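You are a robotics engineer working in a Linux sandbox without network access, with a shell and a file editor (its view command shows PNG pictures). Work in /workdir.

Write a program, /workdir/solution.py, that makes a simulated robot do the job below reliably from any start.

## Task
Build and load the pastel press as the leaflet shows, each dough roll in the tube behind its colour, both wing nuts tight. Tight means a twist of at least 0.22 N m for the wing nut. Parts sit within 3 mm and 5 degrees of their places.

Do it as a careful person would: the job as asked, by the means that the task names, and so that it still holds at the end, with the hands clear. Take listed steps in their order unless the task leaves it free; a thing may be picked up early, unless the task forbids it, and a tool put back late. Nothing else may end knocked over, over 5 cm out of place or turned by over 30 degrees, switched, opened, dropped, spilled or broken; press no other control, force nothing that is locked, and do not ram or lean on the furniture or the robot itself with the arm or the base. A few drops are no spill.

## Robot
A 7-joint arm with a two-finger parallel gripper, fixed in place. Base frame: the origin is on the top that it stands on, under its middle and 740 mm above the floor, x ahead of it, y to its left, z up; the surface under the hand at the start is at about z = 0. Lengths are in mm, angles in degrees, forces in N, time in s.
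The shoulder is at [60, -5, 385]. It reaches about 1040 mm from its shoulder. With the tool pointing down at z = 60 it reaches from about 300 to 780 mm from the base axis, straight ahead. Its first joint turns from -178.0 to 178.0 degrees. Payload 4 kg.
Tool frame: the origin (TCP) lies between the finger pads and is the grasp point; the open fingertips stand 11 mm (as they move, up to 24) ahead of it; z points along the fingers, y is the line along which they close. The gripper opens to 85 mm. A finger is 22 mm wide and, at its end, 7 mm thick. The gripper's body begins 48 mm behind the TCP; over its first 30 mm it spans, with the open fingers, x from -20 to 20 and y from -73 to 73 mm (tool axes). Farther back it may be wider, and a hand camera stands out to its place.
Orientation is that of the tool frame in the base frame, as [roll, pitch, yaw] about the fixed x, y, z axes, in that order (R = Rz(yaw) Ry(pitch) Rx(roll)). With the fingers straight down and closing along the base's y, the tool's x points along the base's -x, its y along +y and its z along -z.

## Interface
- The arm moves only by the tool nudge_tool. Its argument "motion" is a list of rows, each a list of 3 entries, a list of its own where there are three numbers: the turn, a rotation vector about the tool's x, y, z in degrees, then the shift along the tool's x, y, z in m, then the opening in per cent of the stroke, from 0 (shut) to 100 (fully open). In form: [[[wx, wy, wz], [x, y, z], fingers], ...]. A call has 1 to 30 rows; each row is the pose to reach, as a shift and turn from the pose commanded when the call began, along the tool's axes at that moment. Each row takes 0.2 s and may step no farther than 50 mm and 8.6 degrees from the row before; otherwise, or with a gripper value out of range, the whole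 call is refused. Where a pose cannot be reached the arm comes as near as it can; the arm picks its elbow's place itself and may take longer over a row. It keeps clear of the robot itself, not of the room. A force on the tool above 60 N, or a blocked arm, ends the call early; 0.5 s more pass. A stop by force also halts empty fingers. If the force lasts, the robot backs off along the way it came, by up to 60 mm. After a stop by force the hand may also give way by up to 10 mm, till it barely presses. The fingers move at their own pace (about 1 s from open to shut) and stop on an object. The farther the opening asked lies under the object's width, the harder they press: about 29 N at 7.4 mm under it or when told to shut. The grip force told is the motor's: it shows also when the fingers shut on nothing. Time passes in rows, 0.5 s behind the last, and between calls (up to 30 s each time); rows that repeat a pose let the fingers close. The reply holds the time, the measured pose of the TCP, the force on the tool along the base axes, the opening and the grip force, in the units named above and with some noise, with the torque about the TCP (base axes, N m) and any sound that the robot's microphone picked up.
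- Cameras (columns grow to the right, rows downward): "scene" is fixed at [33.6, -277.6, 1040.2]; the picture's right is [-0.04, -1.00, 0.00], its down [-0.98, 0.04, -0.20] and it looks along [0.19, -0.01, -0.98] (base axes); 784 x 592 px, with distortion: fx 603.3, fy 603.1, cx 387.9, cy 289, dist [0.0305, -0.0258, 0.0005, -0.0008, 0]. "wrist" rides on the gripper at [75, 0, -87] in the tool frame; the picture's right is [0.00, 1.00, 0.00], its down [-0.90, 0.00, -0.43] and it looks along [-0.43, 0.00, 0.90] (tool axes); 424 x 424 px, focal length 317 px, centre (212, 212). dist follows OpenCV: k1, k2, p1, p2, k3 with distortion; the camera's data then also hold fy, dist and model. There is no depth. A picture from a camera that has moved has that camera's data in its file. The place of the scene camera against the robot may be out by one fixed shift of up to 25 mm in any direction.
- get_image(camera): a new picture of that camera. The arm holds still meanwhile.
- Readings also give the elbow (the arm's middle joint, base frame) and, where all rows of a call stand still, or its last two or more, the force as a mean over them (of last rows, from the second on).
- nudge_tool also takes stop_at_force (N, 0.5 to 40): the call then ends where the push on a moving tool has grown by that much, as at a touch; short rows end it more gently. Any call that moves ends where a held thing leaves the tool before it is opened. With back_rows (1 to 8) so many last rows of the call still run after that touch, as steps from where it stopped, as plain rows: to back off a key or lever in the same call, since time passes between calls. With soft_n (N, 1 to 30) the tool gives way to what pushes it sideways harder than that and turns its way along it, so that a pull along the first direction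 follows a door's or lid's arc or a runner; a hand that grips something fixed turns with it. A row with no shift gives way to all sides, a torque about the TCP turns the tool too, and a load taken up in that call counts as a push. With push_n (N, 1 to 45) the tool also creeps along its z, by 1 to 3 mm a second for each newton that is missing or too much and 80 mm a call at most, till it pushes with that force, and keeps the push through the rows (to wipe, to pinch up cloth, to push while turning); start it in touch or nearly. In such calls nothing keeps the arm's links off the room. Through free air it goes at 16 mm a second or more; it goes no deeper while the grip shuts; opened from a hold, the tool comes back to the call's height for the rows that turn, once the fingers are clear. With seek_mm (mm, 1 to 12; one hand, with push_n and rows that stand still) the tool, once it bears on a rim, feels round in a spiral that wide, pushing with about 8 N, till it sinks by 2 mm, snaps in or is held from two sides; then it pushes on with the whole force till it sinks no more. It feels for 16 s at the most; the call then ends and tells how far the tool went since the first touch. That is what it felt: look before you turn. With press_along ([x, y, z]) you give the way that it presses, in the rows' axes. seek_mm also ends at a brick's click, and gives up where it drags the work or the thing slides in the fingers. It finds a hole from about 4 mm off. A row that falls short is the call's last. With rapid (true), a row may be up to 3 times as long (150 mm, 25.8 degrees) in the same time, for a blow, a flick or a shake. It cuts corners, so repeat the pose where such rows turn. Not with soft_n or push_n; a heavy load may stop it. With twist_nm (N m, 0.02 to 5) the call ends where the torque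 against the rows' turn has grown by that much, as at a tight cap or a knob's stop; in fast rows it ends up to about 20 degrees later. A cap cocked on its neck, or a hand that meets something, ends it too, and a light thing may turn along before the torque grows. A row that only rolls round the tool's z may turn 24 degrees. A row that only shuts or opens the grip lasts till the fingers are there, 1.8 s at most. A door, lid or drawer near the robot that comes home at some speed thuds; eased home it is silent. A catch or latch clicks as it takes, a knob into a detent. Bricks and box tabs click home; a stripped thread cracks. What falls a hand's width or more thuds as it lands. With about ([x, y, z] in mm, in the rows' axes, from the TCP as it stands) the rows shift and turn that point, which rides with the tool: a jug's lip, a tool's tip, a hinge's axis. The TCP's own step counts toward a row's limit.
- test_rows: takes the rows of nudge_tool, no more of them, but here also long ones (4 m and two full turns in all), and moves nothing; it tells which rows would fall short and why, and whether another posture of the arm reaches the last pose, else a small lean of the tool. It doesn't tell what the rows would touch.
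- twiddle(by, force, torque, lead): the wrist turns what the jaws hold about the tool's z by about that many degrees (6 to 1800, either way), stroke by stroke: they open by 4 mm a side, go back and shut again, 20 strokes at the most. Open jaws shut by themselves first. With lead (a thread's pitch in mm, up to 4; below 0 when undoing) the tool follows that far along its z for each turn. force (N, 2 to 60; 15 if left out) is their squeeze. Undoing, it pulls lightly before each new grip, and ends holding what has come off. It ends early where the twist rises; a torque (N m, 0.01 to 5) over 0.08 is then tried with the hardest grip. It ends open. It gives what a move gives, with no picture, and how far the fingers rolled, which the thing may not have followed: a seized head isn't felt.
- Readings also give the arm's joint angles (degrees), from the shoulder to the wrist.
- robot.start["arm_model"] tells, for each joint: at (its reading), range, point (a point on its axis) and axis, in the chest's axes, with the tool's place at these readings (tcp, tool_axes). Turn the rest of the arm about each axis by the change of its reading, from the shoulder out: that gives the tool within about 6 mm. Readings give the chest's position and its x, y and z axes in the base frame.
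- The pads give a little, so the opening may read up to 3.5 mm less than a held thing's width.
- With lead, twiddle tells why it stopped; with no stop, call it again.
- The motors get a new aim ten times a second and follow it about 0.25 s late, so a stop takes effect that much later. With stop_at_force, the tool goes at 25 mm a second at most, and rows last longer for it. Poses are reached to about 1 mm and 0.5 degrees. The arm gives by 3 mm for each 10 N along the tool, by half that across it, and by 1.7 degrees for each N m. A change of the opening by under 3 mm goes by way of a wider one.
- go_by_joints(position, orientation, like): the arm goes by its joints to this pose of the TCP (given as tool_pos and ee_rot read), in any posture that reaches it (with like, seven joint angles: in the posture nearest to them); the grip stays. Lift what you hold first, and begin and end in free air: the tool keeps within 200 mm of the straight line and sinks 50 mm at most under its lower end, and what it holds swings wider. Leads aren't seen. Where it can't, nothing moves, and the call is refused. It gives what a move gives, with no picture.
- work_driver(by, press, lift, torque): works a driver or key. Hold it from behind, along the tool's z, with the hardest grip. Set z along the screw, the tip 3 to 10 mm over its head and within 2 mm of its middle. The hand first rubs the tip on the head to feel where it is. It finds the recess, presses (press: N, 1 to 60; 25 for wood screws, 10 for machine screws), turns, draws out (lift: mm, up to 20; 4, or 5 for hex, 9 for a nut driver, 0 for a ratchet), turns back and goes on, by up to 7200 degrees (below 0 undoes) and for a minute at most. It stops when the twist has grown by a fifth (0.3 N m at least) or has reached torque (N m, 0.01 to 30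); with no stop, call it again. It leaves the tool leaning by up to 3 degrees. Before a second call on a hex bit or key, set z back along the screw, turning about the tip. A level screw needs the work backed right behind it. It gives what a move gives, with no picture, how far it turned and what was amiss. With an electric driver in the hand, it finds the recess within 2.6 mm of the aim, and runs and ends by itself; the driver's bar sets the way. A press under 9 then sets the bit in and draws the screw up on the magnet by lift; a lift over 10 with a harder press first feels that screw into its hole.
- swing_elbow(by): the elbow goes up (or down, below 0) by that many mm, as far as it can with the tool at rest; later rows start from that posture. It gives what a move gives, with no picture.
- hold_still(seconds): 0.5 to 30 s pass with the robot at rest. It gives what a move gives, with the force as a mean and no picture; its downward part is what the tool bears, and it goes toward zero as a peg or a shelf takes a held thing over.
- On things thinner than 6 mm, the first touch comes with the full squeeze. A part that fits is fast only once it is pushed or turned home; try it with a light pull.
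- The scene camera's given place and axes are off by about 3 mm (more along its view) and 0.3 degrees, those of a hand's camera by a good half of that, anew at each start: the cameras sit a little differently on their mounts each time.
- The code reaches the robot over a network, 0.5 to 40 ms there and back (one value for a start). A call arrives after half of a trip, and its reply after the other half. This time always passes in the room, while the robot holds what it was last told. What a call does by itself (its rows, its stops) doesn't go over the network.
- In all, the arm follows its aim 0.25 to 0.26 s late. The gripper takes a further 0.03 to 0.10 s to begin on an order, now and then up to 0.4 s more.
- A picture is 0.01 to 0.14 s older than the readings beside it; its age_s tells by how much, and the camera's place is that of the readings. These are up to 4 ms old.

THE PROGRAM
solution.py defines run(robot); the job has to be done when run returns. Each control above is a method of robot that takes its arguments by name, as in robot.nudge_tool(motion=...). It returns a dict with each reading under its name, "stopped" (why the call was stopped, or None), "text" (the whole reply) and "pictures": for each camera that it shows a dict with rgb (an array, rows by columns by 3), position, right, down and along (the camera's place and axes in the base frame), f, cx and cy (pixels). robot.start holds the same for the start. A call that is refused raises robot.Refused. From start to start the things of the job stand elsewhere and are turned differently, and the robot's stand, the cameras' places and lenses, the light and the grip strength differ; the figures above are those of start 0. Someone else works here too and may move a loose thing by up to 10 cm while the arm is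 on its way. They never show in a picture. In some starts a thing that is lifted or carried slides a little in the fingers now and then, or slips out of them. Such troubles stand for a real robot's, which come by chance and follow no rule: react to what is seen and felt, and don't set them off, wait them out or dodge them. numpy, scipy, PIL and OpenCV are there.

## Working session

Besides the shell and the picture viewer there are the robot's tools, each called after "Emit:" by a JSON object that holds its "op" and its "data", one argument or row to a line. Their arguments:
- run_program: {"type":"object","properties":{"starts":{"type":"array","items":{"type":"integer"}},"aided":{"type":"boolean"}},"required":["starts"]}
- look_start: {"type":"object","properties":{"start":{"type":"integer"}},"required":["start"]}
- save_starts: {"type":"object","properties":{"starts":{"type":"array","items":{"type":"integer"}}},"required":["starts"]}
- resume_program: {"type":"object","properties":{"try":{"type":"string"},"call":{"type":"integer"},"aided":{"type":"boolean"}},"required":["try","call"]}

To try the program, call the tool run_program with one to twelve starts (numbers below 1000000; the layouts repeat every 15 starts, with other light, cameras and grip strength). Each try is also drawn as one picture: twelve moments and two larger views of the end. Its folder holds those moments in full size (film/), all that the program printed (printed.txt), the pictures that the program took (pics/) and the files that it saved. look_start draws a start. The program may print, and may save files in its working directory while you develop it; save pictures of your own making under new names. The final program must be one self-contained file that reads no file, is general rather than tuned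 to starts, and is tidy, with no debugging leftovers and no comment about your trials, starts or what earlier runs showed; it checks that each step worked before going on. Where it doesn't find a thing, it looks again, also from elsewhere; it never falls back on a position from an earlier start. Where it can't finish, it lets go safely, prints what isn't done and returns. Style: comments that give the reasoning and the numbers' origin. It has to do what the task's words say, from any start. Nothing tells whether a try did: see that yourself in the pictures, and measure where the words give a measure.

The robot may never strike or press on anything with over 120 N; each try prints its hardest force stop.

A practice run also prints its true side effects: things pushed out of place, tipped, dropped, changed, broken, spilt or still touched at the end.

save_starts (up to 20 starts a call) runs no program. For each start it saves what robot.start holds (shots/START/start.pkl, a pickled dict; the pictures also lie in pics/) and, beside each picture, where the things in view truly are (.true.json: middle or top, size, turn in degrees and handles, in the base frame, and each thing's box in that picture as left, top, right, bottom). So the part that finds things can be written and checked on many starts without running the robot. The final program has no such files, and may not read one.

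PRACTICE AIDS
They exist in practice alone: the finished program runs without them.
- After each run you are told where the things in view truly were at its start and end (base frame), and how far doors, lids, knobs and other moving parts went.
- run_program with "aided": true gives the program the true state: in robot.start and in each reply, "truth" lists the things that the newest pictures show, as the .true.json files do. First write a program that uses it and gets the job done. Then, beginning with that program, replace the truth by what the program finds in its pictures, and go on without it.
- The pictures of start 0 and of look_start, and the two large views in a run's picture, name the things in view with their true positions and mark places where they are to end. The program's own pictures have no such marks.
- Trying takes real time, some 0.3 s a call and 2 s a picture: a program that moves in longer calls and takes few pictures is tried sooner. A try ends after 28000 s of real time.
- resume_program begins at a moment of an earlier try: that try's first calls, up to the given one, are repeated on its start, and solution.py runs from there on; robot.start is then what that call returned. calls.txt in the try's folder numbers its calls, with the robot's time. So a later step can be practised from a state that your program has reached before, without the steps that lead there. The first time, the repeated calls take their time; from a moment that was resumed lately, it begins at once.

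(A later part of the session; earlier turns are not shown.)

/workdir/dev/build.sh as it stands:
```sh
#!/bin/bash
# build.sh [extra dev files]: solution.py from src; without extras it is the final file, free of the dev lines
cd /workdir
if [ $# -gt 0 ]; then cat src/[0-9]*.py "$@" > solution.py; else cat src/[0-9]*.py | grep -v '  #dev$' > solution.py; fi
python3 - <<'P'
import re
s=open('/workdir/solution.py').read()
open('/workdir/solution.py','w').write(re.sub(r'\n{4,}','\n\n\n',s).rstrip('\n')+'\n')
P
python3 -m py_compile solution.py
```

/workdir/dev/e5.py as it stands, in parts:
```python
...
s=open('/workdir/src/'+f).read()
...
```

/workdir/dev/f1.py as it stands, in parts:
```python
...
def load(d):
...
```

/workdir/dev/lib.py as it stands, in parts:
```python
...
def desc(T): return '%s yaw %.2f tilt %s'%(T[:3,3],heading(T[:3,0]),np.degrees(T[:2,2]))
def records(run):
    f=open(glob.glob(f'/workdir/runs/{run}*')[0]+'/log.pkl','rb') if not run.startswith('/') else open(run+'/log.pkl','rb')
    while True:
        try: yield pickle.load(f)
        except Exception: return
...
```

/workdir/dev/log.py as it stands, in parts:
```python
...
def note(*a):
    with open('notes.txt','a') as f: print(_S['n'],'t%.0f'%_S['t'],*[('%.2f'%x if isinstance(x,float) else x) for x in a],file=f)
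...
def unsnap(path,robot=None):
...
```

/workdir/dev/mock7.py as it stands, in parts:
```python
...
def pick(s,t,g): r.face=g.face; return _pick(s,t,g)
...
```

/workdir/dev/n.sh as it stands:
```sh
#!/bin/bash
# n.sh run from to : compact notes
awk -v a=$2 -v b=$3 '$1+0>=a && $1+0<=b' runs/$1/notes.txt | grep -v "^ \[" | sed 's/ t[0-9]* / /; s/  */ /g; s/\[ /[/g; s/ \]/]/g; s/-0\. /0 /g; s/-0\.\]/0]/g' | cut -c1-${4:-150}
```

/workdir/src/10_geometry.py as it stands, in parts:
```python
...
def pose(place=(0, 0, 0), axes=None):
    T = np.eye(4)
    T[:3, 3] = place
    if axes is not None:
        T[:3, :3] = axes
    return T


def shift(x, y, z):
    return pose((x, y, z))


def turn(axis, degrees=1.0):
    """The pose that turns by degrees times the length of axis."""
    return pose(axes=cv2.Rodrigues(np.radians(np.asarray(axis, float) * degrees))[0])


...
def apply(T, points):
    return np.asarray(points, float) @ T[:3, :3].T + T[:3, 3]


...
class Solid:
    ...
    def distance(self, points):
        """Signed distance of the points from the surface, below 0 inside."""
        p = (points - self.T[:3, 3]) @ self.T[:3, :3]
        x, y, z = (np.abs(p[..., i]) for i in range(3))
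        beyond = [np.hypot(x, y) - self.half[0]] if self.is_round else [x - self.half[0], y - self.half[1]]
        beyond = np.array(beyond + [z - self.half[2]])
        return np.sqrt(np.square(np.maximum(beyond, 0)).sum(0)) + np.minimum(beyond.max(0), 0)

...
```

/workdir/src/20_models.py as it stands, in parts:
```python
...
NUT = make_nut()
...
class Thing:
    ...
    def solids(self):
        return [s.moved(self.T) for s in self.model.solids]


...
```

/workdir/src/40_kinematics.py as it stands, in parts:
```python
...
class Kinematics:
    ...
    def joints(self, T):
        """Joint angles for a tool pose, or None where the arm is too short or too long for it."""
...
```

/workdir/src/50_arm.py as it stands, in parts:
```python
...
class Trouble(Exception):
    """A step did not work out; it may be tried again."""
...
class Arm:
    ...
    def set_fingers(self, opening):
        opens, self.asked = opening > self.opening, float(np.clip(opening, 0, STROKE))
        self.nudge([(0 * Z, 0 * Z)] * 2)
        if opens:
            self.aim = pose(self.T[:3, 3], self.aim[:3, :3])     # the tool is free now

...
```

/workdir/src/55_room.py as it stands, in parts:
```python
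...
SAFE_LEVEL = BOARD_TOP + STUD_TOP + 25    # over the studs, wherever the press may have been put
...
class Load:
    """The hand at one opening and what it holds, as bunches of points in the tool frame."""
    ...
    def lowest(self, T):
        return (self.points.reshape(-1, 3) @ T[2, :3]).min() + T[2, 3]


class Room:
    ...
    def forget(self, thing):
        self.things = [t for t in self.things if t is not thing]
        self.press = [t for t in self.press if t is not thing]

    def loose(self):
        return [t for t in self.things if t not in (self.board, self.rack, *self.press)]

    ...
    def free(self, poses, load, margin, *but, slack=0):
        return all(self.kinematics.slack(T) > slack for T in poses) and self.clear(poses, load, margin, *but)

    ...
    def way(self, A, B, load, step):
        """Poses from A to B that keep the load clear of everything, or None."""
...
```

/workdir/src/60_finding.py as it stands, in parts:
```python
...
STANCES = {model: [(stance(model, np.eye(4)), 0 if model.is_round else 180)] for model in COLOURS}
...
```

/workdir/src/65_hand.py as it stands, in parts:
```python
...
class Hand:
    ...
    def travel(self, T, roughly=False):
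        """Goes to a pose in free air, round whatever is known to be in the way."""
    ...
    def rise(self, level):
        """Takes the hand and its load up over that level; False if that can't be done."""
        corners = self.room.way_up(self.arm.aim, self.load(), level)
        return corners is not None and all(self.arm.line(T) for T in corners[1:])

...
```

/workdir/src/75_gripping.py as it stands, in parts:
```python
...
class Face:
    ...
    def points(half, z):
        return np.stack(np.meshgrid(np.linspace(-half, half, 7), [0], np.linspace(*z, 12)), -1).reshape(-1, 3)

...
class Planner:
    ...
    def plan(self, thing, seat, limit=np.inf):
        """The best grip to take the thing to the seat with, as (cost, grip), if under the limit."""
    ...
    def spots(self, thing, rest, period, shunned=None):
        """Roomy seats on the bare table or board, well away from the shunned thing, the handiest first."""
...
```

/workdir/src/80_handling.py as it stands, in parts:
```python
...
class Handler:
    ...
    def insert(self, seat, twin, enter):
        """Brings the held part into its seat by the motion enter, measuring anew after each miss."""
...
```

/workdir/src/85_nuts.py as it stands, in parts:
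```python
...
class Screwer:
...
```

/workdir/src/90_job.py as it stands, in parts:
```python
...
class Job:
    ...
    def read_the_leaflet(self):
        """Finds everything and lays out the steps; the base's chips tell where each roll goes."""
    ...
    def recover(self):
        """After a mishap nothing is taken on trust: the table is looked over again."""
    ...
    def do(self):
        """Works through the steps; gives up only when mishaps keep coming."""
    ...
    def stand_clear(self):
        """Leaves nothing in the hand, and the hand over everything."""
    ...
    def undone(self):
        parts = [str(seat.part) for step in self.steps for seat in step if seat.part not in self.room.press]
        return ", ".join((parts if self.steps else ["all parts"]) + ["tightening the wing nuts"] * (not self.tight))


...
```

```bash
cd /workdir; cat > dev/t7.py <<'P'

# ---- development only: nuts are laid on their sides, to practise standing them up ----
def _run(robot):
    global MISHAPS_IN_A_ROW
    MISHAPS_IN_A_ROW=1
    job=Job(robot); job.read_the_leaflet(); job.steps=[job.steps[-1]]
    room,hand,arm=job.room,job.hand,job.arm
    rng=np.random.default_rng(int(robot.start['pictures']['scene']['rgb'].astype(int).sum()))
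    Screwer.tighten=lambda *a:None
    try:
        for nut in [t for t in room.loose() if t.model is NUT]:
            for _ in range(3):
                job.planner.memory={}
                stop=list(islice(job.planner.spots(nut,*STANCES[NUT][0]),18))[-1 if rng.random()<0.5 else 0]
                grip=job.planner.plan(nut,stop)[1]
                if grip and job.handler.pick(nut,grip): break
            if not hand.held: continue
            for k in range(800):
                T=pose(stop.T[:3,3])@turn(Z,rng.uniform(0,360))@turn(X,rng.uniform(62,75))@turn(Z,rng.uniform(-30,30))@hand.grip
                T=shift(0,0,stop.T[2,3]+16-Load(50,nut,hand.grip).lowest(T))@T
                if room.free([T],Load(50,nut,hand.grip),10,slack=10) and abs(room.kinematics.joints(T)[0])<65 and room.way(arm.aim,T,hand.load(),32): break
            else: raise Trouble('no test pose')
            hand.travel(T); arm.set_fingers(45); note('LET FALL',nut,nut.middle); hand.held=None; nut.T=stop.T; hand.rise(SAFE_LEVEL)
    except Trouble as e: note('TROUBLE in setup',e)
    for nut in [t for t in room.loose() if t.model is NUT]:
        if nut is not hand.held: room.forget(nut)
    job.recover(); job.do(); job.stand_clear(); print('undone:',job.undone())
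P
dev/build.sh dev/log.py dev/t7.py; sed -n '50,51p' runs/024_start114/log.txt | cut -c1-700; ls runs/024_start114/film; cat src/40_kinematics.py; df -h . | tail -1
```

```text
49 nudge_tool {'rows': 30, 'last': [[-35.3, 1.5, -32.8], [-144.53, -16.12, -144.72], 16.5]} => t: 148.0 | tool_pos: [262.1, 370.7, 207.1] | ee_rot: [146.3, 8.1, 100.5] | contact_force: [0.4, -0.9, -0.3] | mean force: [0.39, 0.3, -0.64] | wrist_torque: [0.01, 0.01, 0.0] | grip_width: 22.3 | finger_force: 30.3 | joint angles: [76.0, 33.7, -13.4, 118.7, 63.0, 48.6, -36.1]
50 nudge_tool {'rows': 18, 'last': [[-36.0, 1.6, -21.6], [1.82, -32.4, 144.97], 16.5]} => t: 151.5 | tool_pos: [314.9, 363.4, 120.1] | ee_rot: [115.8, 21.9, 118.1] | contact_force: [-1.4, 0.4, -0.4] | wrist_torque: [0.0, -0.02, 0.06] | grip_width: 22.3 | finger_force: 29.7 | joint angles: [92.0, 68.8, -0.9, 132.7, 112.7, 74.2, -87.3] | stops so far: 1, the hardest at 60 N | stopped in row 15: the force on the tool passed its limit at 60 N (the readings are from after the stop); the commanded pose is now the measured one
00_0s.png
01_20s.png
02_69s.png
03_97s.png
04_121s.png
05_148s.png
06_167s.png
07_197s.png
08_237s.png
09_282s.png
10_333s.png
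11_387s.png
# ---------------------------------------------------------------------------
# The arm's geometry, for judging poses and ways before they are tried.
# ---------------------------------------------------------------------------

class Kinematics:
    """The arm with its elbow straight up (third joint at 0), which has a closed-form solution."""

    def __init__(self, model, chest):
        self.range = np.array(model["range"], float)
        points, axes = np.array(model["point"]) + chest, unit(np.array(model["axis"]))
        tool = pose(np.array(model["tcp"]) + chest, np.array(model["tool_axes"]).T)
        # Turn every joint back to 0, where the arm stands straight up.
        T, upright = np.eye(4), []
        for point, axis, reading in zip(points, axes, model["at"]):
            upright.append(apply(T, point))
            T = T @ pose(point) @ turn(axis, -reading) @ pose(-point)
        tool = T @ tool
        self.shoulder = np.array([*upright[0][:2], upright[1][2]])
        self.upper_arm = upright[3][2] - upright[1][2]
        self.forearm = upright[5][2] - upright[3][2]
        self.hand = tool[2, 3] - upright[5][2]
        self.sideways = upright[5][1] - upright[0][1]
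        self.flange = turn(Z, heading(tool[:3, 0]))

    def joints(self, T):
        """Joint angles for a tool pose, or None where the arm is too short or too long for it."""
        shape = self.shape(T)
        if shape is None:
            return None
        bearing, pitch, elbow, ahead, aside, twist = shape
        fifth, sixth = self.wrist(ahead, aside)
        return np.array([bearing, pitch, 0, elbow, fifth, sixth, twist - fifth])

    @staticmethod
    def wrist(ahead, aside):
        """The fifth and sixth joints for a bend of the wrist."""
        way, bend = heading((ahead, aside)), math.hypot(ahead, aside)
        if abs(way) > 115:
            way, bend = way - math.copysign(180, way), -bend
        # A slight bend to the side is made by swinging the elbow, not by whirling the fifth joint.
        return way * min(abs(bend) / 20, 1), bend

    def shape(self, T):
        """The angles of shoulder and elbow, the wrist's bend ahead and aside, and its twist.

        Unlike the joints, these change smoothly where the wrist is straight.
        """
        x, y, z = (T[:3, 3] - self.hand * T[:3, 2] - self.shoulder).tolist()
        out = math.sqrt(max(x * x + y * y - self.sideways ** 2, 1.0))
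        a, b = self.upper_arm, self.forearm
        cosine = (out * out + z * z - a * a - b * b) / (2 * a * b)
        if abs(cosine) >= 1:
            return None
        elbow = math.acos(cosine)
        pitch = math.atan2(out, z) - math.atan2(b * math.sin(elbow), a + b * cosine)
        bearing = math.atan2(y, x) - math.atan2(self.sideways, out)
        c, s, C, S = math.cos(bearing), math.sin(bearing), math.cos(pitch + elbow), math.sin(pitch + elbow)
        forearm = np.array([[C * c, C * s, -S], [-s, c, 0], [S * c, S * s, C]])
        R = (forearm @ T[:3, :3] @ self.flange[:3, :3].T).tolist()
        sine = math.hypot(R[0][2], R[1][2]) + 1e-9
        scale = heading((R[2][2], sine)) / sine
        ahead, aside = R[0][2] * scale, -R[1][2] * scale
        fifth = self.wrist(ahead, aside)[0]
        last = (heading((R[0][0] + R[1][1], R[0][1] - R[1][0])) - fifth + 180) % 360 - 180
        return [math.degrees(bearing), math.degrees(pitch), math.degrees(elbow), ahead, aside, fifth + last]

    def tool(self, shape):
        bearing, pitch, elbow, ahead, aside, twist = shape
        T = pose(self.shoulder) @ turn(Z, bearing) @ turn(Y, pitch) @ shift(0, self.sideways, self.upper_arm)
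        T = T @ turn(Y, elbow) @ shift(0, 0, self.forearm) @ turn((aside, ahead, 0))
        return T @ turn(Z, -twist) @ shift(0, 0, self.hand) @ self.flange

    def slack(self, T):
        """Degrees left to the nearest joint limit or to a straight elbow; below 0 if none."""
        q = self.joints(T)
        if q is None:
            return -90.0
        # Near full stretch 20 degrees of the elbow are only 11 mm; a folded one gives 5 mm a degree.
        # From 85 degrees on, the elbow has to dodge the stand's pole, which uses up range of the last joint.
        dodge = max(q[0] - 85, 0)
        return min(150 + q[0], 0.4 * (135 - q[0]), q[3] - 20, 3 * (self.range[3, 1] - 2 - q[3]),
                   self.range[5, 1] - 6 - abs(q[5]), self.range[6, 1] - 8 - abs(q[6]) - 2 * dodge)

    def centred(self, T):
        """The tool's pose rolled so that the last joint is in the middle of its range."""
        joints = self.joints(T)
        return T if joints is None else T @ turn(Z, joints[6])


/dev/vda        252G  5.9G   76G   8% /
```

View /workdir/runs/024_start114/film/05_148s.png

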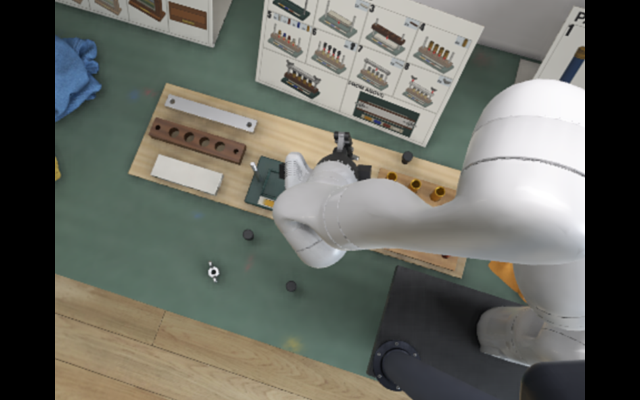

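```bash
cd /workdir; sed -n '47,55p' runs/024_start114/log.txt | cut -c1-520; ls runs/024_start114 | head -30
```

```text
46 nudge_tool {'rows': 2, 'last': [[0.0, 0.0, 0.0], [0.0, 0.0, 0.0], 16.5]} => t: 138.9 | tool_pos: [327.8, 499.9, 34.4] | ee_rot: [-179.8, -0.1, 69.4] | contact_force: [-0.1, -0.1, 0.6] | mean force: [0.15, 0.14, 0.16] | wrist_torque: [0.0, -0.04, -0.01] | grip_width: 22.3 | finger_force: 30.5 | joint angles: [52.8, 62.7, -16.4, 79.4, 22.0, 40.9, -8.1]
47 get_image {'camera': 'wrist'} => taken
48 nudge_tool {'stop_at_force': 25, 'rows': 8, 'last': [[0.0, -0.0, -0.0], [-0.01, -0.11, -28.0], 16.5]} => t: 141.2 | tool_pos: [327.9, 500.0, 62.5] | ee_rot: [-179.7, -0.1, 69.4] | contact_force: [-0.3, -0.2, -1.3] | mean force: [0.05, 0.06, -0.04] | wrist_torque: [0.01, -0.02, -0.01] | grip_width: 22.3 | finger_force: 30.8 | joint angles: [52.3, 59.9, -17.2, 79.6, 21.3, 43.6, -7.5]
49 nudge_tool {'rows': 30, 'last': [[-35.3, 1.5, -32.8], [-144.53, -16.12, -144.72], 16.5]} => t: 148.0 | tool_pos: [262.1, 370.7, 207.1] | ee_rot: [146.3, 8.1, 100.5] | contact_force: [0.4, -0.9, -0.3] | mean force: [0.39, 0.3, -0.64] | wrist_torque: [0.01, 0.01, 0.0] | grip_width: 22.3 | finger_force: 30.3 | joint angles: [76.0, 33.7, -13.4, 118.7, 63.0, 48.6, -36.1]
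50 nudge_tool {'rows': 18, 'last': [[-36.0, 1.6, -21.6], [1.82, -32.4, 144.97], 16.5]} => t: 151.5 | tool_pos: [314.9, 363.4, 120.1] | ee_rot: [115.8, 21.9, 118.1] | contact_force: [-1.4, 0.4, -0.4] | wrist_torque: [0.0, -0.02, 0.06] | grip_width: 22.3 | finger_force: 29.7 | joint angles: [92.0, 68.8, -0.9, 132.7, 112.7, 74.2, -87.3] | stops so far: 1, the hardest at 60 N | stopped in row 15: the force on the tool passed its limit at 60 N (the readings are from after the stop); the commanded pose is now the measure
51 nudge_tool {'rows': 30, 'last': [[68.4, -22.6, 74.3], [14.93, -38.76, 48.32], 16.5]} => t: 158.3 | tool_pos: [342.7, 369.8, 64.9] | ee_rot: [180.0, -0.3, 47.1] | contact_force: [0.0, -0.6, -0.7] | mean force: [-0.12, 0.0, -0.81] | wrist_torque: [0.02, 0.0, -0.02] | grip_width: 22.3 | finger_force: 29.8 | joint angles: [38.0, 53.0, -22.3, 102.6, 35.7, 31.4, -36.3] | stops so far: 1, the hardest at 60 N
52 nudge_tool {'rows': 3, 'last': [[0.0, -0.3, -0.1], [-0.57, -0.57, 1.81], 16.5]} => t: 159.4 | tool_pos: [341.3, 370.2, 62.6] | ee_rot: [180.0, -0.2, 47.1] | contact_force: [0.1, -0.4, -1.1] | mean force: [0.0, 0.26, -0.47] | wrist_torque: [-0.01, 0.02, 0.0] | grip_width: 22.3 | finger_force: 30.3 | joint angles: [38.3, 53.2, -22.1, 102.6, 35.8, 31.1, -36.5] | stops so far: 1, the hardest at 60 N
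53 get_image {'camera': 'wrist'} => taken
54 nudge_tool {'stop_at_force': 2.5, 'rows': 9, 'last': [[-0.1, -0.1, -0.1], [0.08, 0.06, 19.98], 16.5]} => t: 162.1 | tool_pos: [341.5, 368.9, 41.5] | ee_rot: [179.9, 0.2, 47.4] | contact_force: [-1.1, -0.4, -0.8] | mean force: [-0.35, -0.02, -0.41] | wrist_torque: [0.01, 0.0, 0.0] | grip_width: 22.3 | finger_force: 30.2 | joint angles: [39.2, 55.7, -20.6, 102.1, 36.7, 29.3, -36.9] | stops so far: 1, the hardest at 60 N
calls.txt
film
film.png
log.pkl
log.txt
notes.txt
pics
printed.txt
s0021_survey.jpg
s0026_hover.jpg
s0031_hand.jpg
s0042_hover.jpg
s0047_hand.jpg
s0053_hand.jpg
s0095_survey.jpg
s0098_hover.jpg
s0103_hand.jpg
s0106_aim.jpg
s0106_hand.jpg
s0126_hover.jpg
s0131_hand.jpg
s0134_aim.jpg
s0134_hand.jpg
snap0095_step.pkl
snap0121_step.pkl
snap0149_step.pkl
solution.py
```

```bash
cd /workdir; python3 - <<'P'
import sys; sys.path.insert(0,'/workdir/dev')
from lib import *
job,_=unsnap('runs/024_start114/snap0095_step.pkl')
recs={n:(name,kw,rep) for n,name,kw,rep in islice(records('/workdir/runs/024_start114'),52)}
rep=recs[49][2]
A=pose(rep['tool_pos'],Rotation.from_euler('xyz',rep['ee_rot'],degrees=True).as_matrix())
room=job.room; K=room.kinematics
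print('base',desc(room.press[0].T),'board',desc(room.board.T),K.shoulder,K.hand)
load=Load(22)
for i,(r,m,f) in enumerate(recs[50][1]['motion']):
    T=A@pose(np.array(m)*1000)@turn(r)
    P=apply(T,load.points.reshape(-1,3))
    g=sorted([(round(min(s.distance(P).min() for s in t.solids())),str(t)) for t in room.things]+[(round(s.distance(P).min()),'fixed%d'%k) for k,s in enumerate(room.fixed)])[:3]
    w=T[:3,3]-K.hand*T[:3,2]
    print(i+1,T[:3,3].round(),K.joints(T).round(),w.round(),g)
print([ (t['name'],t['centre']) for t in recs[0][2]['truth']])
P
```

```text
base [217.65 451.     8.28] yaw -89.78 tilt [ 0.02 -0.09] board [261.82 450.52  -0.02] yaw -89.98 tilt [0.01 0.  ] [ 60.2  -0.1 384.8] 309.50002759822496
1 [274. 367. 200.] [ 87.  35.   0. 121.  66.  43. -39.] [ 80. 367. 440.] [(39, 'base'), (127, 'fixed2'), (129, 'tube')]
2 [286. 364. 195.] [ 88.  38.   0. 123.  74.  45. -47.] [ 73. 358. 420.] [(35, 'base'), (114, 'fixed2'), (123, 'tube')]
3 [296. 361. 193.] [ 89.  40.   0. 126.  82.  48. -53.] [ 67. 349. 401.] [(30, 'base'), (101, 'fixed2'), (119, 'tube')]
4 [304. 359. 193.] [ 90.  43.   0. 128.  88.  52. -59.] [ 61. 337. 384.] [(30, 'base'), (88, 'fixed2'), (119, 'tube')]
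5 [311. 358. 196.] [ 91.  45.   0. 130.  93.  56. -64.] [ 56. 325. 368.] [(30, 'base'), (74, 'fixed2'), (121, 'tube')]
6 [316. 359. 200.] [ 92.  48.   0. 132.  98.  60. -68.] [ 51. 312. 353.] [(35, 'base'), (60, 'fixed2'), (122, 'tube')]
7 [318. 360. 206.] [ 92.  50.   0. 134. 102.  65. -71.] [ 46. 299. 340.] [(41, 'base'), (47, 'fixed2'), (124, 'tube')]
8 [318. 363. 213.] [ 93.  53.   0. 136. 106.  70. -74.] [ 42. 285. 329.] [(34, 'fixed2'), (46, 'base'), (127, 'tube')]
9 [318. 363. 213.] [ 93.  53.   0. 136. 106.  70. -74.] [ 42. 285. 329.] [(34, 'fixed2'), (46, 'base'), (127, 'tube')]
10 [318. 363. 189.] [ 93.  57.   0. 135. 107.  71. -78.] [ 42. 285. 305.] [(34, 'base'), (34, 'fixed2'), (105, 'tube')]
11 [318. 363. 165.] [ 93.  62.   0. 134. 108.  72. -81.] [ 42. 285. 281.] [(19, 'base'), (34, 'fixed2'), (83, 'tube')]
12 [318. 363. 141.] [ 93.  66.   0. 132. 109.  73. -83.] [ 42. 285. 257.] [(7, 'base'), (34, 'fixed2'), (62, 'tube')]
13 [318. 363. 117.] [ 93.  70.   0. 130. 109.  74. -86.] [ 42. 285. 233.] [(-2, 'base'), (34, 'fixed2'), (44, 'tube')]
14 [318. 363.  94.] [ 93.  74.   0. 128. 110.  74. -87.] [ 42. 285. 210.] [(-4, 'base'), (31, 'wing nut'), (34, 'fixed2')]
15 [318. 363.  70.] [ 93.  78.   0. 126. 110.  75. -89.] [ 42. 285. 186.] [(-4, 'base'), (8, 'wing nut'), (21, 'rack')]
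16 [318. 363.  70.] [ 93.  78.   0. 126. 110.  75. -89.] [ 42. 285. 186.] [(-4, 'base'), (8, 'wing nut'), (21, 'rack')]
17 [318. 363.  70.] [ 93.  78.   0. 126. 110.  75. -89.] [ 42. 285. 186.] [(-4, 'base'), (8, 'wing nut'), (21, 'rack')]
18 [318. 363.  70.] [ 93.  78.   0. 126. 110.  75. -89.] [ 42. 285. 186.] [(-4, 'base'), (8, 'wing nut'), (21, 'rack')]
[('pastel press base', [217.0, 450.0, 78.0]), ('plaster slab', [182.0, 700.0, 16.0]), ('mould block', [262.0, 705.0, 19.0]), ('pressure bar', [332.0, 700.0, 16.0]), ('mould tube', [300.0, 273.0, 36.0]), ('yellow dough roll', [184.0, 169.0, 27.0]), ('ram', [360.0, 252.0, 28.0]), ('mould tube', [300.0, 221.0, 36.0]), ('blue dough roll', [184.0, 273.0, 27.0]), ('ram', [22.0, 405.0, 20.0]), ('mould tube', [300.0, 169.0, 36.0]), ('brown dough roll', [184.0, 117.0, 27.0]), ('ram', [95.0, 525.0, 20.0]), ('mould tube', [300.0, 117.0, 36.0]), ('white dough roll', [184.0, 221.0, 27.0]), ('ram', [342.0, 49.0, 10.0])]
```

Emit:
{"op": "run_program", "data": {
  "starts": [106,109,113,118],
  "aided": true
}}

```text
start 106: the program ran to its end; ended at 615 s after 274 calls; force stops 0; side effects: none; picture: runs/025_start106/film.png
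truly, at the start (base frame, mm): pastel press base middle [401.0, -94.0, 78.0], turned -45.0 degrees; plaster slab middle [222.0, -58.0, 14.0], turned -138.0 degrees; mould block middle [252.0, 118.0, 19.0], turned -45.0 degrees; pressure bar middle [332.0, 134.0, 16.0], turned 128.0 degrees; mould tube middle [585.0, -161.0, 36.0], turned -45.0 degrees; yellow dough roll middle [576.0, -316.0, 27.0], turned -45.0 degrees; ram middle [347.0, -300.0, 20.0], turned -70.0 degrees; mould tube middle [622.0, -197.0, 36.0], turned -45.0 degrees; blue dough roll middle [503.0, -243.0, 27.0], turned -45.0 degrees; ram middle [523.0, -383.0, 20.0], turned -57.0 degrees; mould tube middle [658.0, -234.0, 36.0], turned -45.0 degrees; brown dough roll middle [613.0, -353.0, 27.0], turned -45.0 degrees; ram middle [295.0, -175.0, 20.0], turned -168.0 degrees; mould tube middle [695.0, -271.0, 36.0], turned -45.0 degrees; white dough roll middle [540.0, -279.0, 27.0], turned -45.0 degrees; ram middle [513.0, -173.0, 28.0], turned 31.0 degrees
truly, at the end (base frame, mm): pastel press base middle [401.0, -94.0, 78.0], turned -45.0 degrees; plaster slab middle [221.0, -59.0, 14.0], turned -138.0 degrees; mould block middle [252.0, 118.0, 19.0], turned -45.0 degrees; pressure bar middle [332.0, 133.0, 16.0], turned 128.0 degrees; mould tube middle [585.0, -161.0, 36.0], turned -45.0 degrees; yellow dough roll middle [576.0, -316.0, 27.0], turned -45.0 degrees; ram middle [347.0, -300.0, 20.0], turned -70.0 degrees; mould tube middle [622.0, -197.0, 36.0], turned -45.0 degrees; blue dough roll middle [503.0, -243.0, 27.0], turned -45.0 degrees; ram middle [523.0, -383.0, 20.0], turned -57.0 degrees; mould tube middle [658.0, -234.0, 36.0], turned -45.0 degrees; brown dough roll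 middle [613.0, -353.0, 27.0], turned -45.0 degrees; mould tube middle [695.0, -271.0, 36.0], turned -45.0 degrees; white dough roll middle [539.0, -279.0, 27.0], turned -45.0 degrees; ram middle [513.0, -173.0, 28.0], turned 31.0 degrees; wing nut middle [336.0, -29.0, 155.0], turned -13.0 degrees
Mishap: the wing nut isn't where it was.
Mishap: the wing nut slipped out of the fingers.
undone:

start 109: the program ran to its end; ended at 398 s after 179 calls; force stops 0; side effects: none; picture: runs/025_start109/film.png
truly, at the start (base frame, mm): pastel press base middle [181.0, -276.0, 77.0], turned -177.0 degrees; plaster slab middle [200.0, -92.0, 16.0], turned -91.0 degrees; mould block middle [280.0, -88.0, 19.0], turned -91.0 degrees; pressure bar middle [376.0, -14.0, 16.0], turned -87.0 degrees; mould tube middle [314.0, -520.0, 36.0], turned -91.0 degrees; yellow dough roll middle [197.0, -623.0, 27.0], turned -91.0 degrees; mould tube middle [313.0, -572.0, 36.0], turned -91.0 degrees; blue dough roll middle [198.0, -519.0, 27.0], turned -91.0 degrees; ram middle [117.0, -409.0, 20.0], turned 8.0 degrees; mould tube middle [313.0, -624.0, 36.0], turned -91.0 degrees; brown dough roll middle [196.0, -675.0, 27.0], turned -91.0 degrees; ram middle [40.0, -707.0, 20.0], turned -119.0 degrees; mould tube middle [312.0, -676.0, 36.0], turned -91.0 degrees; white dough roll middle [197.0, -571.0, 27.0], turned -91.0 degrees; ram middle [340.0, -462.0, 28.0], turned -138.0 degrees; wing nut middle [357.0, -210.0, 20.0], turned 53.0 degrees
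truly, at the end (base frame, mm): pastel press base middle [181.0, -276.0, 77.0], turned -177.0 degrees; mould block middle [280.0, -88.0, 19.0], turned -91.0 degrees; pressure bar middle [376.0, -14.0, 16.0], turned -87.0 degrees; mould tube middle [314.0, -520.0, 36.0], turned -91.0 degrees; yellow dough roll middle [197.0, -623.0, 27.0], turned -91.0 degrees; ram middle [325.0, -293.0, 28.0], turned 28.0 degrees; mould tube middle [313.0, -572.0, 36.0], turned -91.0 degrees; blue dough roll middle [198.0, -519.0, 27.0], turned -91.0 degrees; ram middle [117.0, -409.0, 20.0], turned 8.0 degrees; mould tube middle [313.0, -624.0, 36.0], turned -91.0 degrees; brown dough roll middle [196.0, -675.0, 27.0], turned -91.0 degrees; ram middle [40.0, -707.0, 20.0], turned -119.0 degrees; mould tube middle [312.0, -676.0, 36.0], turned -91.0 degrees; white dough roll middle [197.0, -571.0, 27.0], turned -91.0 degrees; ram middle [340.0, -462.0, 28.0], turned -138.0 degrees; wing nut middle [271.0, -272.0, 155.0], turned 119.0 degrees
Mishap: the fingers didn't close right on the wing nut.
Mishap: the fingers didn't close right on the wing nut.
undone: wing nut, tightening the wing nuts

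start 113: the program ran to its end; ended at 643 s after 241 calls; force stops 0; side effects: none; picture: runs/025_start113/film.png
truly, at the start (base frame, mm): pastel press base middle [520.0, -91.0, 74.0], turned -77.0 degrees; plaster slab middle [700.0, -182.0, 16.0], turned 180.0 degrees; mould block middle [705.0, -262.0, 19.0], turned 180.0 degrees; pressure bar middle [700.0, -332.0, 16.0], turned 180.0 degrees; mould tube middle [273.0, -300.0, 36.0], turned 180.0 degrees; yellow dough roll middle [169.0, -184.0, 27.0], turned 180.0 degrees; ram middle [308.0, -261.0, 28.0], turned -15.0 degrees; mould tube middle [221.0, -300.0, 36.0], turned 180.0 degrees; blue dough roll middle [273.0, -184.0, 27.0], turned 180.0 degrees; mould tube middle [169.0, -300.0, 36.0], turned 180.0 degrees; brown dough roll middle [117.0, -184.0, 27.0], turned 180.0 degrees; ram middle [73.0, -249.0, 28.0], turned -130.0 degrees; mould tube middle [117.0, -300.0, 36.0], turned 180.0 degrees; white dough roll middle [221.0, -184.0, 27.0], turned 180.0 degrees; ram middle [309.0, -348.0, 28.0], turned 48.0 degrees; press board middle [450.0, -262.0, 9.0], turned 180.0 degrees
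truly, at the end (base frame, mm): pastel press base middle [520.0, -91.0, 74.0], turned -77.0 degrees; plaster slab middle [700.0, -182.0, 16.0], turned 180.0 degrees; mould block middle [705.0, -262.0, 19.0], turned 180.0 degrees; pressure bar middle [700.0, -332.0, 16.0], turned 180.0 degrees; mould tube middle [273.0, -300.0, 36.0], turned 180.0 degrees; yellow dough roll middle [169.0, -184.0, 27.0], turned 180.0 degrees; ram middle [308.0, -261.0, 28.0], turned -15.0 degrees; blue dough roll middle [273.0, -184.0, 27.0], turned 180.0 degrees; ram middle [261.0, -391.0, 20.0], turned 42.0 degrees; brown dough roll middle [117.0, -184.0, 27.0], turned 180.0 degrees; ram middle [73.0, -249.0, 28.0], turned -130.0 degrees; white dough roll middle [221.0, -184.0, 27.0], turned 180.0 degrees; ram middle [309.0, -348.0, 28.0], turned 48.0 degrees; wing nut middle [499.0, 1.0, 148.0], turned -171.0 degrees; wing nut middle [374.0, -126.0, 11.0], turned 66.0 degrees; press board middle [450.0, -262.0, 9.0], turned 180.0 degrees
Mishap: the fingers didn't close right on the wing nut.
Mishap: the wing nut can't be gripped where it is.
Mishap: the wing nut can't be gripped where it is.
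undone: wing nut, tightening the wing nuts

start 118: the program ran to its end; ended at 493 s after 219 calls; force stops 0; side effects: none; picture: runs/025_start118/film.png
truly, at the start (base frame, mm): pastel press base middle [144.0, -292.0, 76.0], turned 0.0 degrees; plaster slab middle [176.0, -89.0, 16.0], turned -89.0 degrees; mould block middle [256.0, -83.0, 19.0], turned -89.0 degrees; pressure bar middle [342.0, -68.0, 16.0], turned -77.0 degrees; mould tube middle [298.0, -514.0, 36.0], turned -89.0 degrees; yellow dough roll middle [183.0, -619.0, 27.0], turned -89.0 degrees; ram middle [326.0, -459.0, 28.0], turned -128.0 degrees; mould tube middle [298.0, -566.0, 36.0], turned -89.0 degrees; blue dough roll middle [182.0, -515.0, 27.0], turned -89.0 degrees; ram middle [336.0, -650.0, 28.0], turned -165.0 degrees; mould tube middle [299.0, -618.0, 36.0], turned -89.0 degrees; brown dough roll middle [183.0, -671.0, 27.0], turned -89.0 degrees; ram middle [198.0, -715.0, 28.0], turned -154.0 degrees; mould tube middle [299.0, -670.0, 36.0], turned -89.0 degrees; white dough roll middle [182.0, -567.0, 27.0], turned -89.0 degrees; ram middle [394.0, -498.0, 20.0], turned 169.0 degrees
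truly, at the end (base frame, mm): pastel press base middle [144.0, -292.0, 76.0], turned 0.0 degrees; plaster slab middle [176.0, -88.0, 16.0], turned -89.0 degrees; mould block middle [256.0, -83.0, 19.0], turned -89.0 degrees; pressure bar middle [342.0, -68.0, 16.0], turned -77.0 degrees; mould tube middle [298.0, -514.0, 36.0], turned -89.0 degrees; yellow dough roll middle [183.0, -619.0, 27.0], turned -89.0 degrees; ram middle [326.0, -459.0, 28.0], turned -128.0 degrees; mould tube middle [298.0, -566.0, 36.0], turned -89.0 degrees; blue dough roll middle [182.0, -515.0, 27.0], turned -89.0 degrees; ram middle [336.0, -650.0, 28.0], turned -165.0 degrees; mould tube middle [299.0, -618.0, 36.0], turned -89.0 degrees; brown dough roll middle [183.0, -671.0, 27.0], turned -89.0 degrees; ram middle [198.0, -715.0, 28.0], turned -154.0 degrees; mould tube middle [299.0, -670.0, 36.0], turned -89.0 degrees; white dough roll middle [182.0, -567.0, 27.0], turned -89.0 degrees; ram middle [394.0, -498.0, 20.0], turned 169.0 degrees
Mishap: the wing nut isn't where it was.
undone:
```

```bash
cd /workdir; for s in 106 109 113 118; do echo == $s; dev/n.sh 025_start$s 56 999 130 | grep -E "LET|hover|found wing|inspect|confirm|TROUBLE|closed|gripped|in hand|set down|gone|push|pulled|^[0-9]+ --" ; done
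```

```text
== 106
92 found wing nut 0.61 [428.99 -341.75 0.58] yaw 30.18 tilt [0.01 0]
92 found wing nut 0.44 [492.37 27.99 7.58] yaw 113.17 tilt [0 0]
92 -- wing nut 17.34 True [[0. 0. -1.]
95 hover wing nut 0.00 [0 0. -0.58 0.01 0. 0.] T?
97 confirm wing nut 0.00 T?
97 TROUBLE the wing nut isn't where it was 
135 found wing nut 0.69 [402.95 -280.42 0.36] yaw 24.85 tilt [0. -0.01]
135 -- wing nut 17.40 True [[0. 0. -1.]
138 hover wing nut 0.70 [-0.04 -0.08 -0.45 0. 0 -0.31] T?
142 closed 21.80 [-0.16 -0.14 0.11] [0.48 0.17 0.45 -0.1 0. 0.04]
143 gripped 0.65 0.65 [-0.32 0.13 0. 0.03 0.01 0.02] T?
148 in hand 0.61 0.61 [0 0. -0.35 0. 0.01 0] T?
159 pulled True -0.38
163 -- wing nut 17.73 True [[0. 0. -1.]
168 hover wing nut 0.20 [1.61 0.43 0.53 0. 0 3.18] T?
170 confirm wing nut 0.30 T?
174 confirm wing nut 0.26 T?
178 inspect wing nut 0.47 True [498.31 27.52 15.55] [0.68 -0.06 -0.73] T?
178 -- wing nut 134.71 False [[0. 0.64 0.77]
181 hover wing nut 0.53 [-0.06 0.56 0.46 -1.05 0.24 -0.05] T?
185 closed 47.50 [-0.38 0.09 1.12] [0.04 0.23 -0.54 0.23 -0.24 -0.26]
186 gripped 0.49 0.49 [-0.01 -0.34 0.01 -0.11 -0.02 0.02] T?
191 in hand 0.52 0.52 [0. 0.48 -0.26 -0.31 -0.04 0.18] T?
193 set down [-0.09 1.09 -0.94 0.23 -0.02 -0.09] [-0.2 -0.8 0.5]
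203 inspect wing nut 0.59 False [501.7 -22.99 18.82] [-0.44 0.9 0.] T?
203 -- wing nut 67.70 False [[-0.23 0.88 -0.42]
206 hover wing nut 0.49 [-0.02 0.03 -0.08 0.27 -1.04 0] T?
210 closed 47.20 [-0.1 0.04 0.06] [0.2 0.16 -0.1 0.17 -0.1 0.14]
211 gripped 0.61 0.61 [0.19 0.1 0.01 0.03 0. 0.01] T?
215 TROUBLE the wing nut slipped out of the fingers 
247 found wing nut 0.66 [500.34 -20.59 8.06] yaw -26.66 tilt [0. 0.01]
247 -- wing nut 18.05 True [[0. 0. -1.]
250 hover wing nut 0.64 [0.14 0.06 -0.27 0 0. -0.38] T?
254 closed 21.90 [0.08 0.03 0.12] [0.11 0.05 -0.27 0. 0.1 -0.04]
255 gripped 0.56 0.56 [-1.09 0.39 0 0.01 0.01 -0.01] T?
258 in hand 0.54 0.54 [0. -0.23 0.15 0.03 0.01 0.05] T?
269 pulled True -1.04
== 109
82 found wing nut 0.51 [41.48 -482.02 10.73] yaw -10.07 tilt [10.02 56.41]
82 found wing nut 0.47 [263.74 -436.66 18.78] yaw 168.33 tilt [-11.59 -56.11]
82 -- wing nut 69.74 False [[-0.23 0.88 -0.42]
85 hover wing nut 0.59 [0.16 -0.48 -0.36 0.01 -0.08 0.] T[0.5 -0.4 -0.2] t90
89 closed 47.40 [-0.19 0.14 0.09] [-0.07 0.42 0.49 0.2 -0.12 0.01]
90 gripped 0.54 0.54 [0.3 -0.15 0 -0.02 -0.02 -0.02] T[0.7 -1.5 -0.6] t90
95 in hand 0.58 0.58 [-0.03 0.13 0.15 0.14 -0.07 0.03] T[-0.3 -0.3 -0.9] t33
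97 set down [-0.48 0.19 -0.06 0.05 0.08 -0.13] [0.4 -0.5 0.9]
109 inspect wing nut 0.65 False [16.5 -459. 12.35] [0. 0. 1.] T[0.5 -1. -0.4] t0
109 -- wing nut 18.14 True [[0. 0. -1.]
112 hover wing nut 0.71 [0.08 0.08 -0.36 -0.01 0 -0.05] T[0.6 -1.1 0.] t0
116 closed 21.90 [-0.04 -0.07 0.33] [0.55 -0.2 -0.03 -0.2 0.3 -0.22]
117 gripped 0.70 0.70 [-0.2 0.3 0. 0.05 -0.01 0.01] T[0. -1.2 -0.2] t0
120 in hand 0.56 0.56 [-0.01 0.04 -0.02 0. 0.01 -0.02] T?
131 pulled True -0.41
135 -- wing nut 69.17 False [[-0.23 0.88 -0.42]
140 hover wing nut 0.54 [0. -0.15 0.83 0.01 -0.05 -0.01] T?
144 closed 37.60 [0.26 -0.69 2.63] [1.11 -0.58 -4.19 0.31 0.61 0.25]
146 TROUBLE the fingers didn't close right on the wing nut 
168 -- wing nut 71.88 False [[-0.23 0.88 -0.42]
171 hover wing nut 0.63 [-0.3 -0.35 0.28 -0.03 0.08 -0.01] T[0.1 -0.4 0.2] t90
175 closed 37.00 [-0.41 -0.37 3.37] [-0.88 0.27 -4.62 -0.3 -0.21 0]
177 TROUBLE the fingers didn't close right on the wing nut 
== 113
56 LET FALL wing nut [366.2 -92.57 56.04]
93 found wing nut 0.63 [360.38 -123.36 10.57] yaw 89.50 tilt [-57.29 0.5]
93 found wing nut 0.60 [443.7 -253.52 18.62] yaw 13.86 tilt [-13.72 55.63]
93 -- wing nut inf True None
93 -- wing nut 69.57 False [[-0.23 0.88 -0.42]
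97 hover wing nut 0.40 [0.21 -0.22 1.39 -0.49 1.89 0.] T[0 -1.6 0.1] t90
99 confirm wing nut 0.70 T[-0.2 -0.4 0.2] t90
103 confirm wing nut 0.59 T?
110 closed 39.50 [-1.61 1.13 6.46] [-2.15 -1.42 -4.51 0.47 0.1 0.14]
112 TROUBLE the fingers didn't close right on the wing nut 
133 -- wing nut inf True None
133 -- wing nut 70.68 False [[-0.16 0.59 -0.79]
136 hover wing nut 0.31 [-0.18 -0.39 -1.97 -0.62 2.31 0.01] T?
138 confirm wing nut 0.66 T[0.7 -0.2 0.2] t90
142 confirm wing nut 0.61 T?
149 closed 46.70 [-0.19 -0.11 0.15] [-0.15 0.53 -0.82 0.15 0. 0.11]
150 gripped 0.73 0.73 [0.17 0.26 0.02 -0.01 -0.02 0.02] T[1.1 0.1 0] t90
153 in hand 0.73 0.73 [-0.01 -0.07 0.01 0.13 -0.03 -0.15] T[0.5 -0.1 -0.9] t33
155 set down [-0.51 0.36 -0.65 0.17 0.02 -0.08] [0.3 0.1 0.]
165 inspect wing nut 0.61 False [408.75 -283.12 19.81] [0 0. 1.] T?
165 -- wing nut 20.00 True [[0. 0. -1.]
168 hover wing nut 0.62 [0.01 0.11 0.06 0. 0. 0] T[0.3 0.2 0.1] t0
172 closed 21.70 [0.15 0.09 0.17] [-0.61 0.02 0.09 0.3 0 0.09]
173 gripped 0.64 0.64 [-0.52 -0.01 0. -0.01 0. -0.03] T[0. 0.6 0.4] t0
178 in hand 0.64 0.64 [-0.01 0 -0.16 -0.02 0.01 0.06] T[0.6 0.5 -0.3] t2
189 pulled True -0.88
193 -- wing nut inf True None
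193 -- neighbour None
203 inspect wing nut 0.58 False [348.38 -123.41 10.25] [-1. 0.01 0.] T[0.6 0.4 0.8] t90
203 push out wing nut [29.54 5.21 0.] [[0. 0. -1.]
207 pushed [29.74 5.32 0.44] [-0.02 -0.13 0.46] None
207 TROUBLE the wing nut can't be gripped where it is 
229 gone wing nut
229 found wing nut 0.63 [373.32 -126.09 10.4] yaw 80.54 tilt [-56.52 9.42]
229 -- wing nut inf True None
229 -- neighbour None
235 inspect wing nut 0.60 False [361.27 -124.15 10.63] [-0.99 0.17 0.] T[0.7 0.2 0.4] t90
235 push out wing nut [30. 0. 0.] [[0. 0. -1.]
239 pushed [29.67 1.34 0.16] [-0.24 0.01 0.35] None
239 TROUBLE the wing nut can't be gripped where it is 
== 118
80 found wing nut 0.67 [28.03 -379.78 0.53] yaw -74.77 tilt [-0.01 0]
80 found wing nut 0.44 [505.35 -740.94 10.99] yaw 171.36 tilt [-8.6 -56.65]
80 -- wing nut 18.81 True [[0. 0. -1.]
83 hover wing nut 0.70 [0.75 -0.38 -0.7 0. 0 -0.09] T?
87 closed 22.10 [0.04 -0.04 0.22] [0.69 1.19 -0.81 -0.2 -0.1 -0.05]
88 gripped 0.69 0.69 [-0.3 0.23 0. 0.14 -0.01 0.03] T?
91 in hand 0.61 0.61 [-0.01 -0.09 -0.07 0.03 0.02 -0.05] T?
102 pulled True -0.57
106 -- wing nut inf True None
106 -- neighbour None
114 inspect wing nut 0.14 False [503.76 -763.9 8.84] [-0.81 0 -0.59] T?
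114 TROUBLE the wing nut isn't where it was 
146 found wing nut 0.51 [344.17 -394.72 24.15] yaw -177.20 tilt [2.26 -46.3]
146 -- wing nut 110.21 False [[0. 0.87 0.5]
149 hover wing nut 0.64 [0.33 0.55 0.2 0 -1.32 -0.96] T?
153 closed 47.90 [0. 0.15 0.24] [0.04 0.44 0.53 -0.2 0. 0.03]
154 gripped 0.65 0.65 [-0.71 -0.1 -0.01 -0.01 0.01 0] T?
157 in hand 0.60 0.60 [-0.02 0.04 0.08 0. 0.03 -0.02] T?
159 set down [-0.13 0.56 0.56 0.04 -0.06 0.06] [0.5 0.2 1.4]
169 inspect wing nut 0.59 False [335.91 -355.71 18.53] [-0.72 -0.69 0] T?
169 -- wing nut 69.36 False [[0.2 0.76 -0.62]
172 hover wing nut 0.44 [0.22 -0.05 0.02 -0.48 -1.82 0.02] T?
176 closed 46.90 [0.05 0.16 0.01] [-0.17 -0.45 -0.77 -0.17 0.1 -0.09]
177 gripped 0.66 0.66 [-0.63 -0.29 0 0.05 -0.03 0.] T?
182 in hand 0.63 0.63 [0 -0.12 0.1 0.04 -0.02 0.02] T?
184 set down [0.36 -0.39 0.52 -0.08 -0.09 0.26] [0.1 0.1 -0.2]
192 inspect wing nut 0.62 False [337.64 -358.42 19.55] [0 0 1.] T?
192 -- wing nut 18.85 True [[0. 0. -1.]
195 hover wing nut 0.64 [-0.14 0.03 0.16 0. 0 -0.37] T?
199 closed 22.00 [-0.13 0.1 0.12] [0.47 -0.21 -0.04 0. -0.1 -0.06]
200 gripped 0.64 0.64 [-1.06 -0.05 0 0 0.01 -0.02] T?
203 in hand 0.67 0.67 [0. -0.07 0.18 -0.08 0. 0.06] T?
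214 pulled True -0.83
```

```bash
cd /workdir; ls runs/025_start109 runs/025_start113 | grep -E "jpg|pkl|:"| tr '\n' ' '; python3 - <<'P'
import cv2,numpy as np
fs=['025_start109/s0085_hover','025_start109/s0140_hover','025_start109/s0171_hover','025_start113/s0097_hover','025_start109/s0090_hand','025_start113/s0150_hand','025_start106/s0211_hand','025_start118/s0177_hand']
ims=[]
for f in fs:
    im=cv2.imread('runs/%s.jpg'%f)
    im=im[250:550,274:574] if 'hover' in f else cv2.resize(im[330:730,224:624],(300,300))
    im=cv2.resize(im,(380,380)); cv2.putText(im,f[9:],(3,14),0,0.5,(255,0,255)); ims.append(im)
cv2.imwrite('v/c.png',np.vstack([np.hstack(ims[:4]),np.hstack(ims[4:])]))
P
cat src/82_sliding.py | sed -n '100,170p'
```

```text
runs/025_start109: log.pkl s0019_survey.jpg s0022_hover.jpg s0027_hand.jpg s0034_hover.jpg s0037_hover.jpg s0042_hand.jpg s0082_survey.jpg s0085_hover.jpg s0090_hand.jpg s0095_hand.jpg s0109_inspect.jpg s0112_hover.jpg s0117_hand.jpg s0120_aim.jpg s0120_hand.jpg s0140_hover.jpg s0168_survey.jpg s0171_hover.jpg snap0082_step.pkl snap0135_step.pkl snap0168_step.pkl runs/025_start113: log.pkl s0023_survey.jpg s0026_hover.jpg s0031_hand.jpg s0041_hover.jpg s0047_hover.jpg s0052_hand.jpg s0093_survey.jpg s0097_hover.jpg s0133_survey.jpg s0136_hover.jpg s0150_hand.jpg s0153_hand.jpg s0165_inspect.jpg s0168_hover.jpg s0173_hand.jpg s0178_aim.jpg s0178_hand.jpg s0203_inspect.jpg s0229_survey.jpg s0235_inspect.jpg snap0093_step.pkl snap0133_step.pkl snap0193_nogrip.pkl snap0193_step.pkl snap0229_nogrip.pkl snap0229_step.pkl                 return True
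        return False

    def make_room(self):
        """Slides the press no farther than is needed, if at all. If it can't be, the hand has to lean."""
        for _ in range(6):
            if self.slacks(self.room.press[0].T).min() > CRAMPED or not self.improve():
                return

    def pushes(self, thing, along):
        """The level moves that give a part more room and drive it into nothing but those along, the best first."""
        room, points = self.room, apply(thing.T, thing.model.surface) + 2 * Z
        solids, options = STAND + [room.clutter] + room.solids(thing, room.board, *along), []

        def gaps(solids, move):
            return np.min([solid.distance(points + move) for solid in solids], 0)

        # It may slide off the board's edge, but can't climb it.
        limits = [(group, min(gaps(group, 0).min(), 4) - 1.5) for group in (solids, room.board.solids())]
        for way in range(0, 360, 10):
            for length in range(10, 121, 10):
                move = apply(turn(Z, way), length * X)
                if (room.clutter.is_bare(points + move).mean() < 0.9
                        or any(gaps(group, move).min() < least for group, least in limits)):
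                    break
                out = np.linalg.norm((thing.middle + move - room.kinematics.shoulder)[:2])
                cost = 0.08 * length + 0.03 * abs(out - AT_EASE) - np.minimum(gaps(solids, move), 35).mean()
                options += [(cost, move)] * (length > 20)
        return [move for _, move in sorted(options, key=lambda option: option[0])]

    def pusher(self, thing, along, move):
        """The tool's pose from which the shut fingers push the part's middle through the move, or None."""
        room, load, ahead = self.room, Load(0), unit(move)
        points = apply(thing.T, thing.model.surface)
        points = points[np.abs((points - thing.middle) @ np.cross(Z, ahead)) < 9]
        behind = ((points - thing.middle) @ ahead).min()
        top = points[(points - thing.middle) @ ahead < behind + 8, 2].max()
        # The shut fingers are 22 by 27 mm across. They push as low as they can, so as not to tip it.
        for depth, lean, roll in product((12, 8, 4), (0, 15, -15, 30, 45), range(0, 360, 90)):
            tip = thing.middle + (behind - 17) * ahead
            tool = flat_pose(*tip[:2], top - depth, heading(ahead)) @ turn(Y, 180 - lean) @ turn(Z, roll)
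            tool = tool @ shift(0, 0, -fingertip(0))
            approach, end = [tool @ shift(0, 0, -back) for back in (0, 10, 24, 42, HOVER)], pose(move) @ tool
            if (room.free(approach, load, 1.5) and room.free(straight(tool, end, 10), load, 1.5, thing, *along)
                    and room.way_up(approach[-1], load) and room.way_up(end @ shift(0, 0, -45), load)):
                return tool
        return None

    def push_out(self, thing):
        """Pushes a part that can't be gripped out of its corner; if need be, small loose ones go along."""
        room = self.room
        small = [t for t in room.loose() if not t.model.is_long and not room.in_rack(t)]
        options = ((move, self.pusher(thing, along, move))
                   for along in ([], small) for move in self.pushes(thing, along)[:60])
        move, tool = next((option for option in options if option[1] is not None), (None, None))
        note('push out', thing, move, tool is not None and tool[:3, 2:].T)  #dev
        if tool is not None:
            self.arm.set_fingers(0)
            self.hand.travel(tool @ shift(0, 0, -HOVER))
            if self.hand.feel(tool, 5, 4):
                # The heaviest part weighs 8 N, so with more than 10 it is caught.
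                self.hand.feel(pose(move) @ tool, 10, 4)
                note('pushed', (self.arm.T - tool)[:3, 3], self.arm.force, self.arm.stopped)  #dev
```

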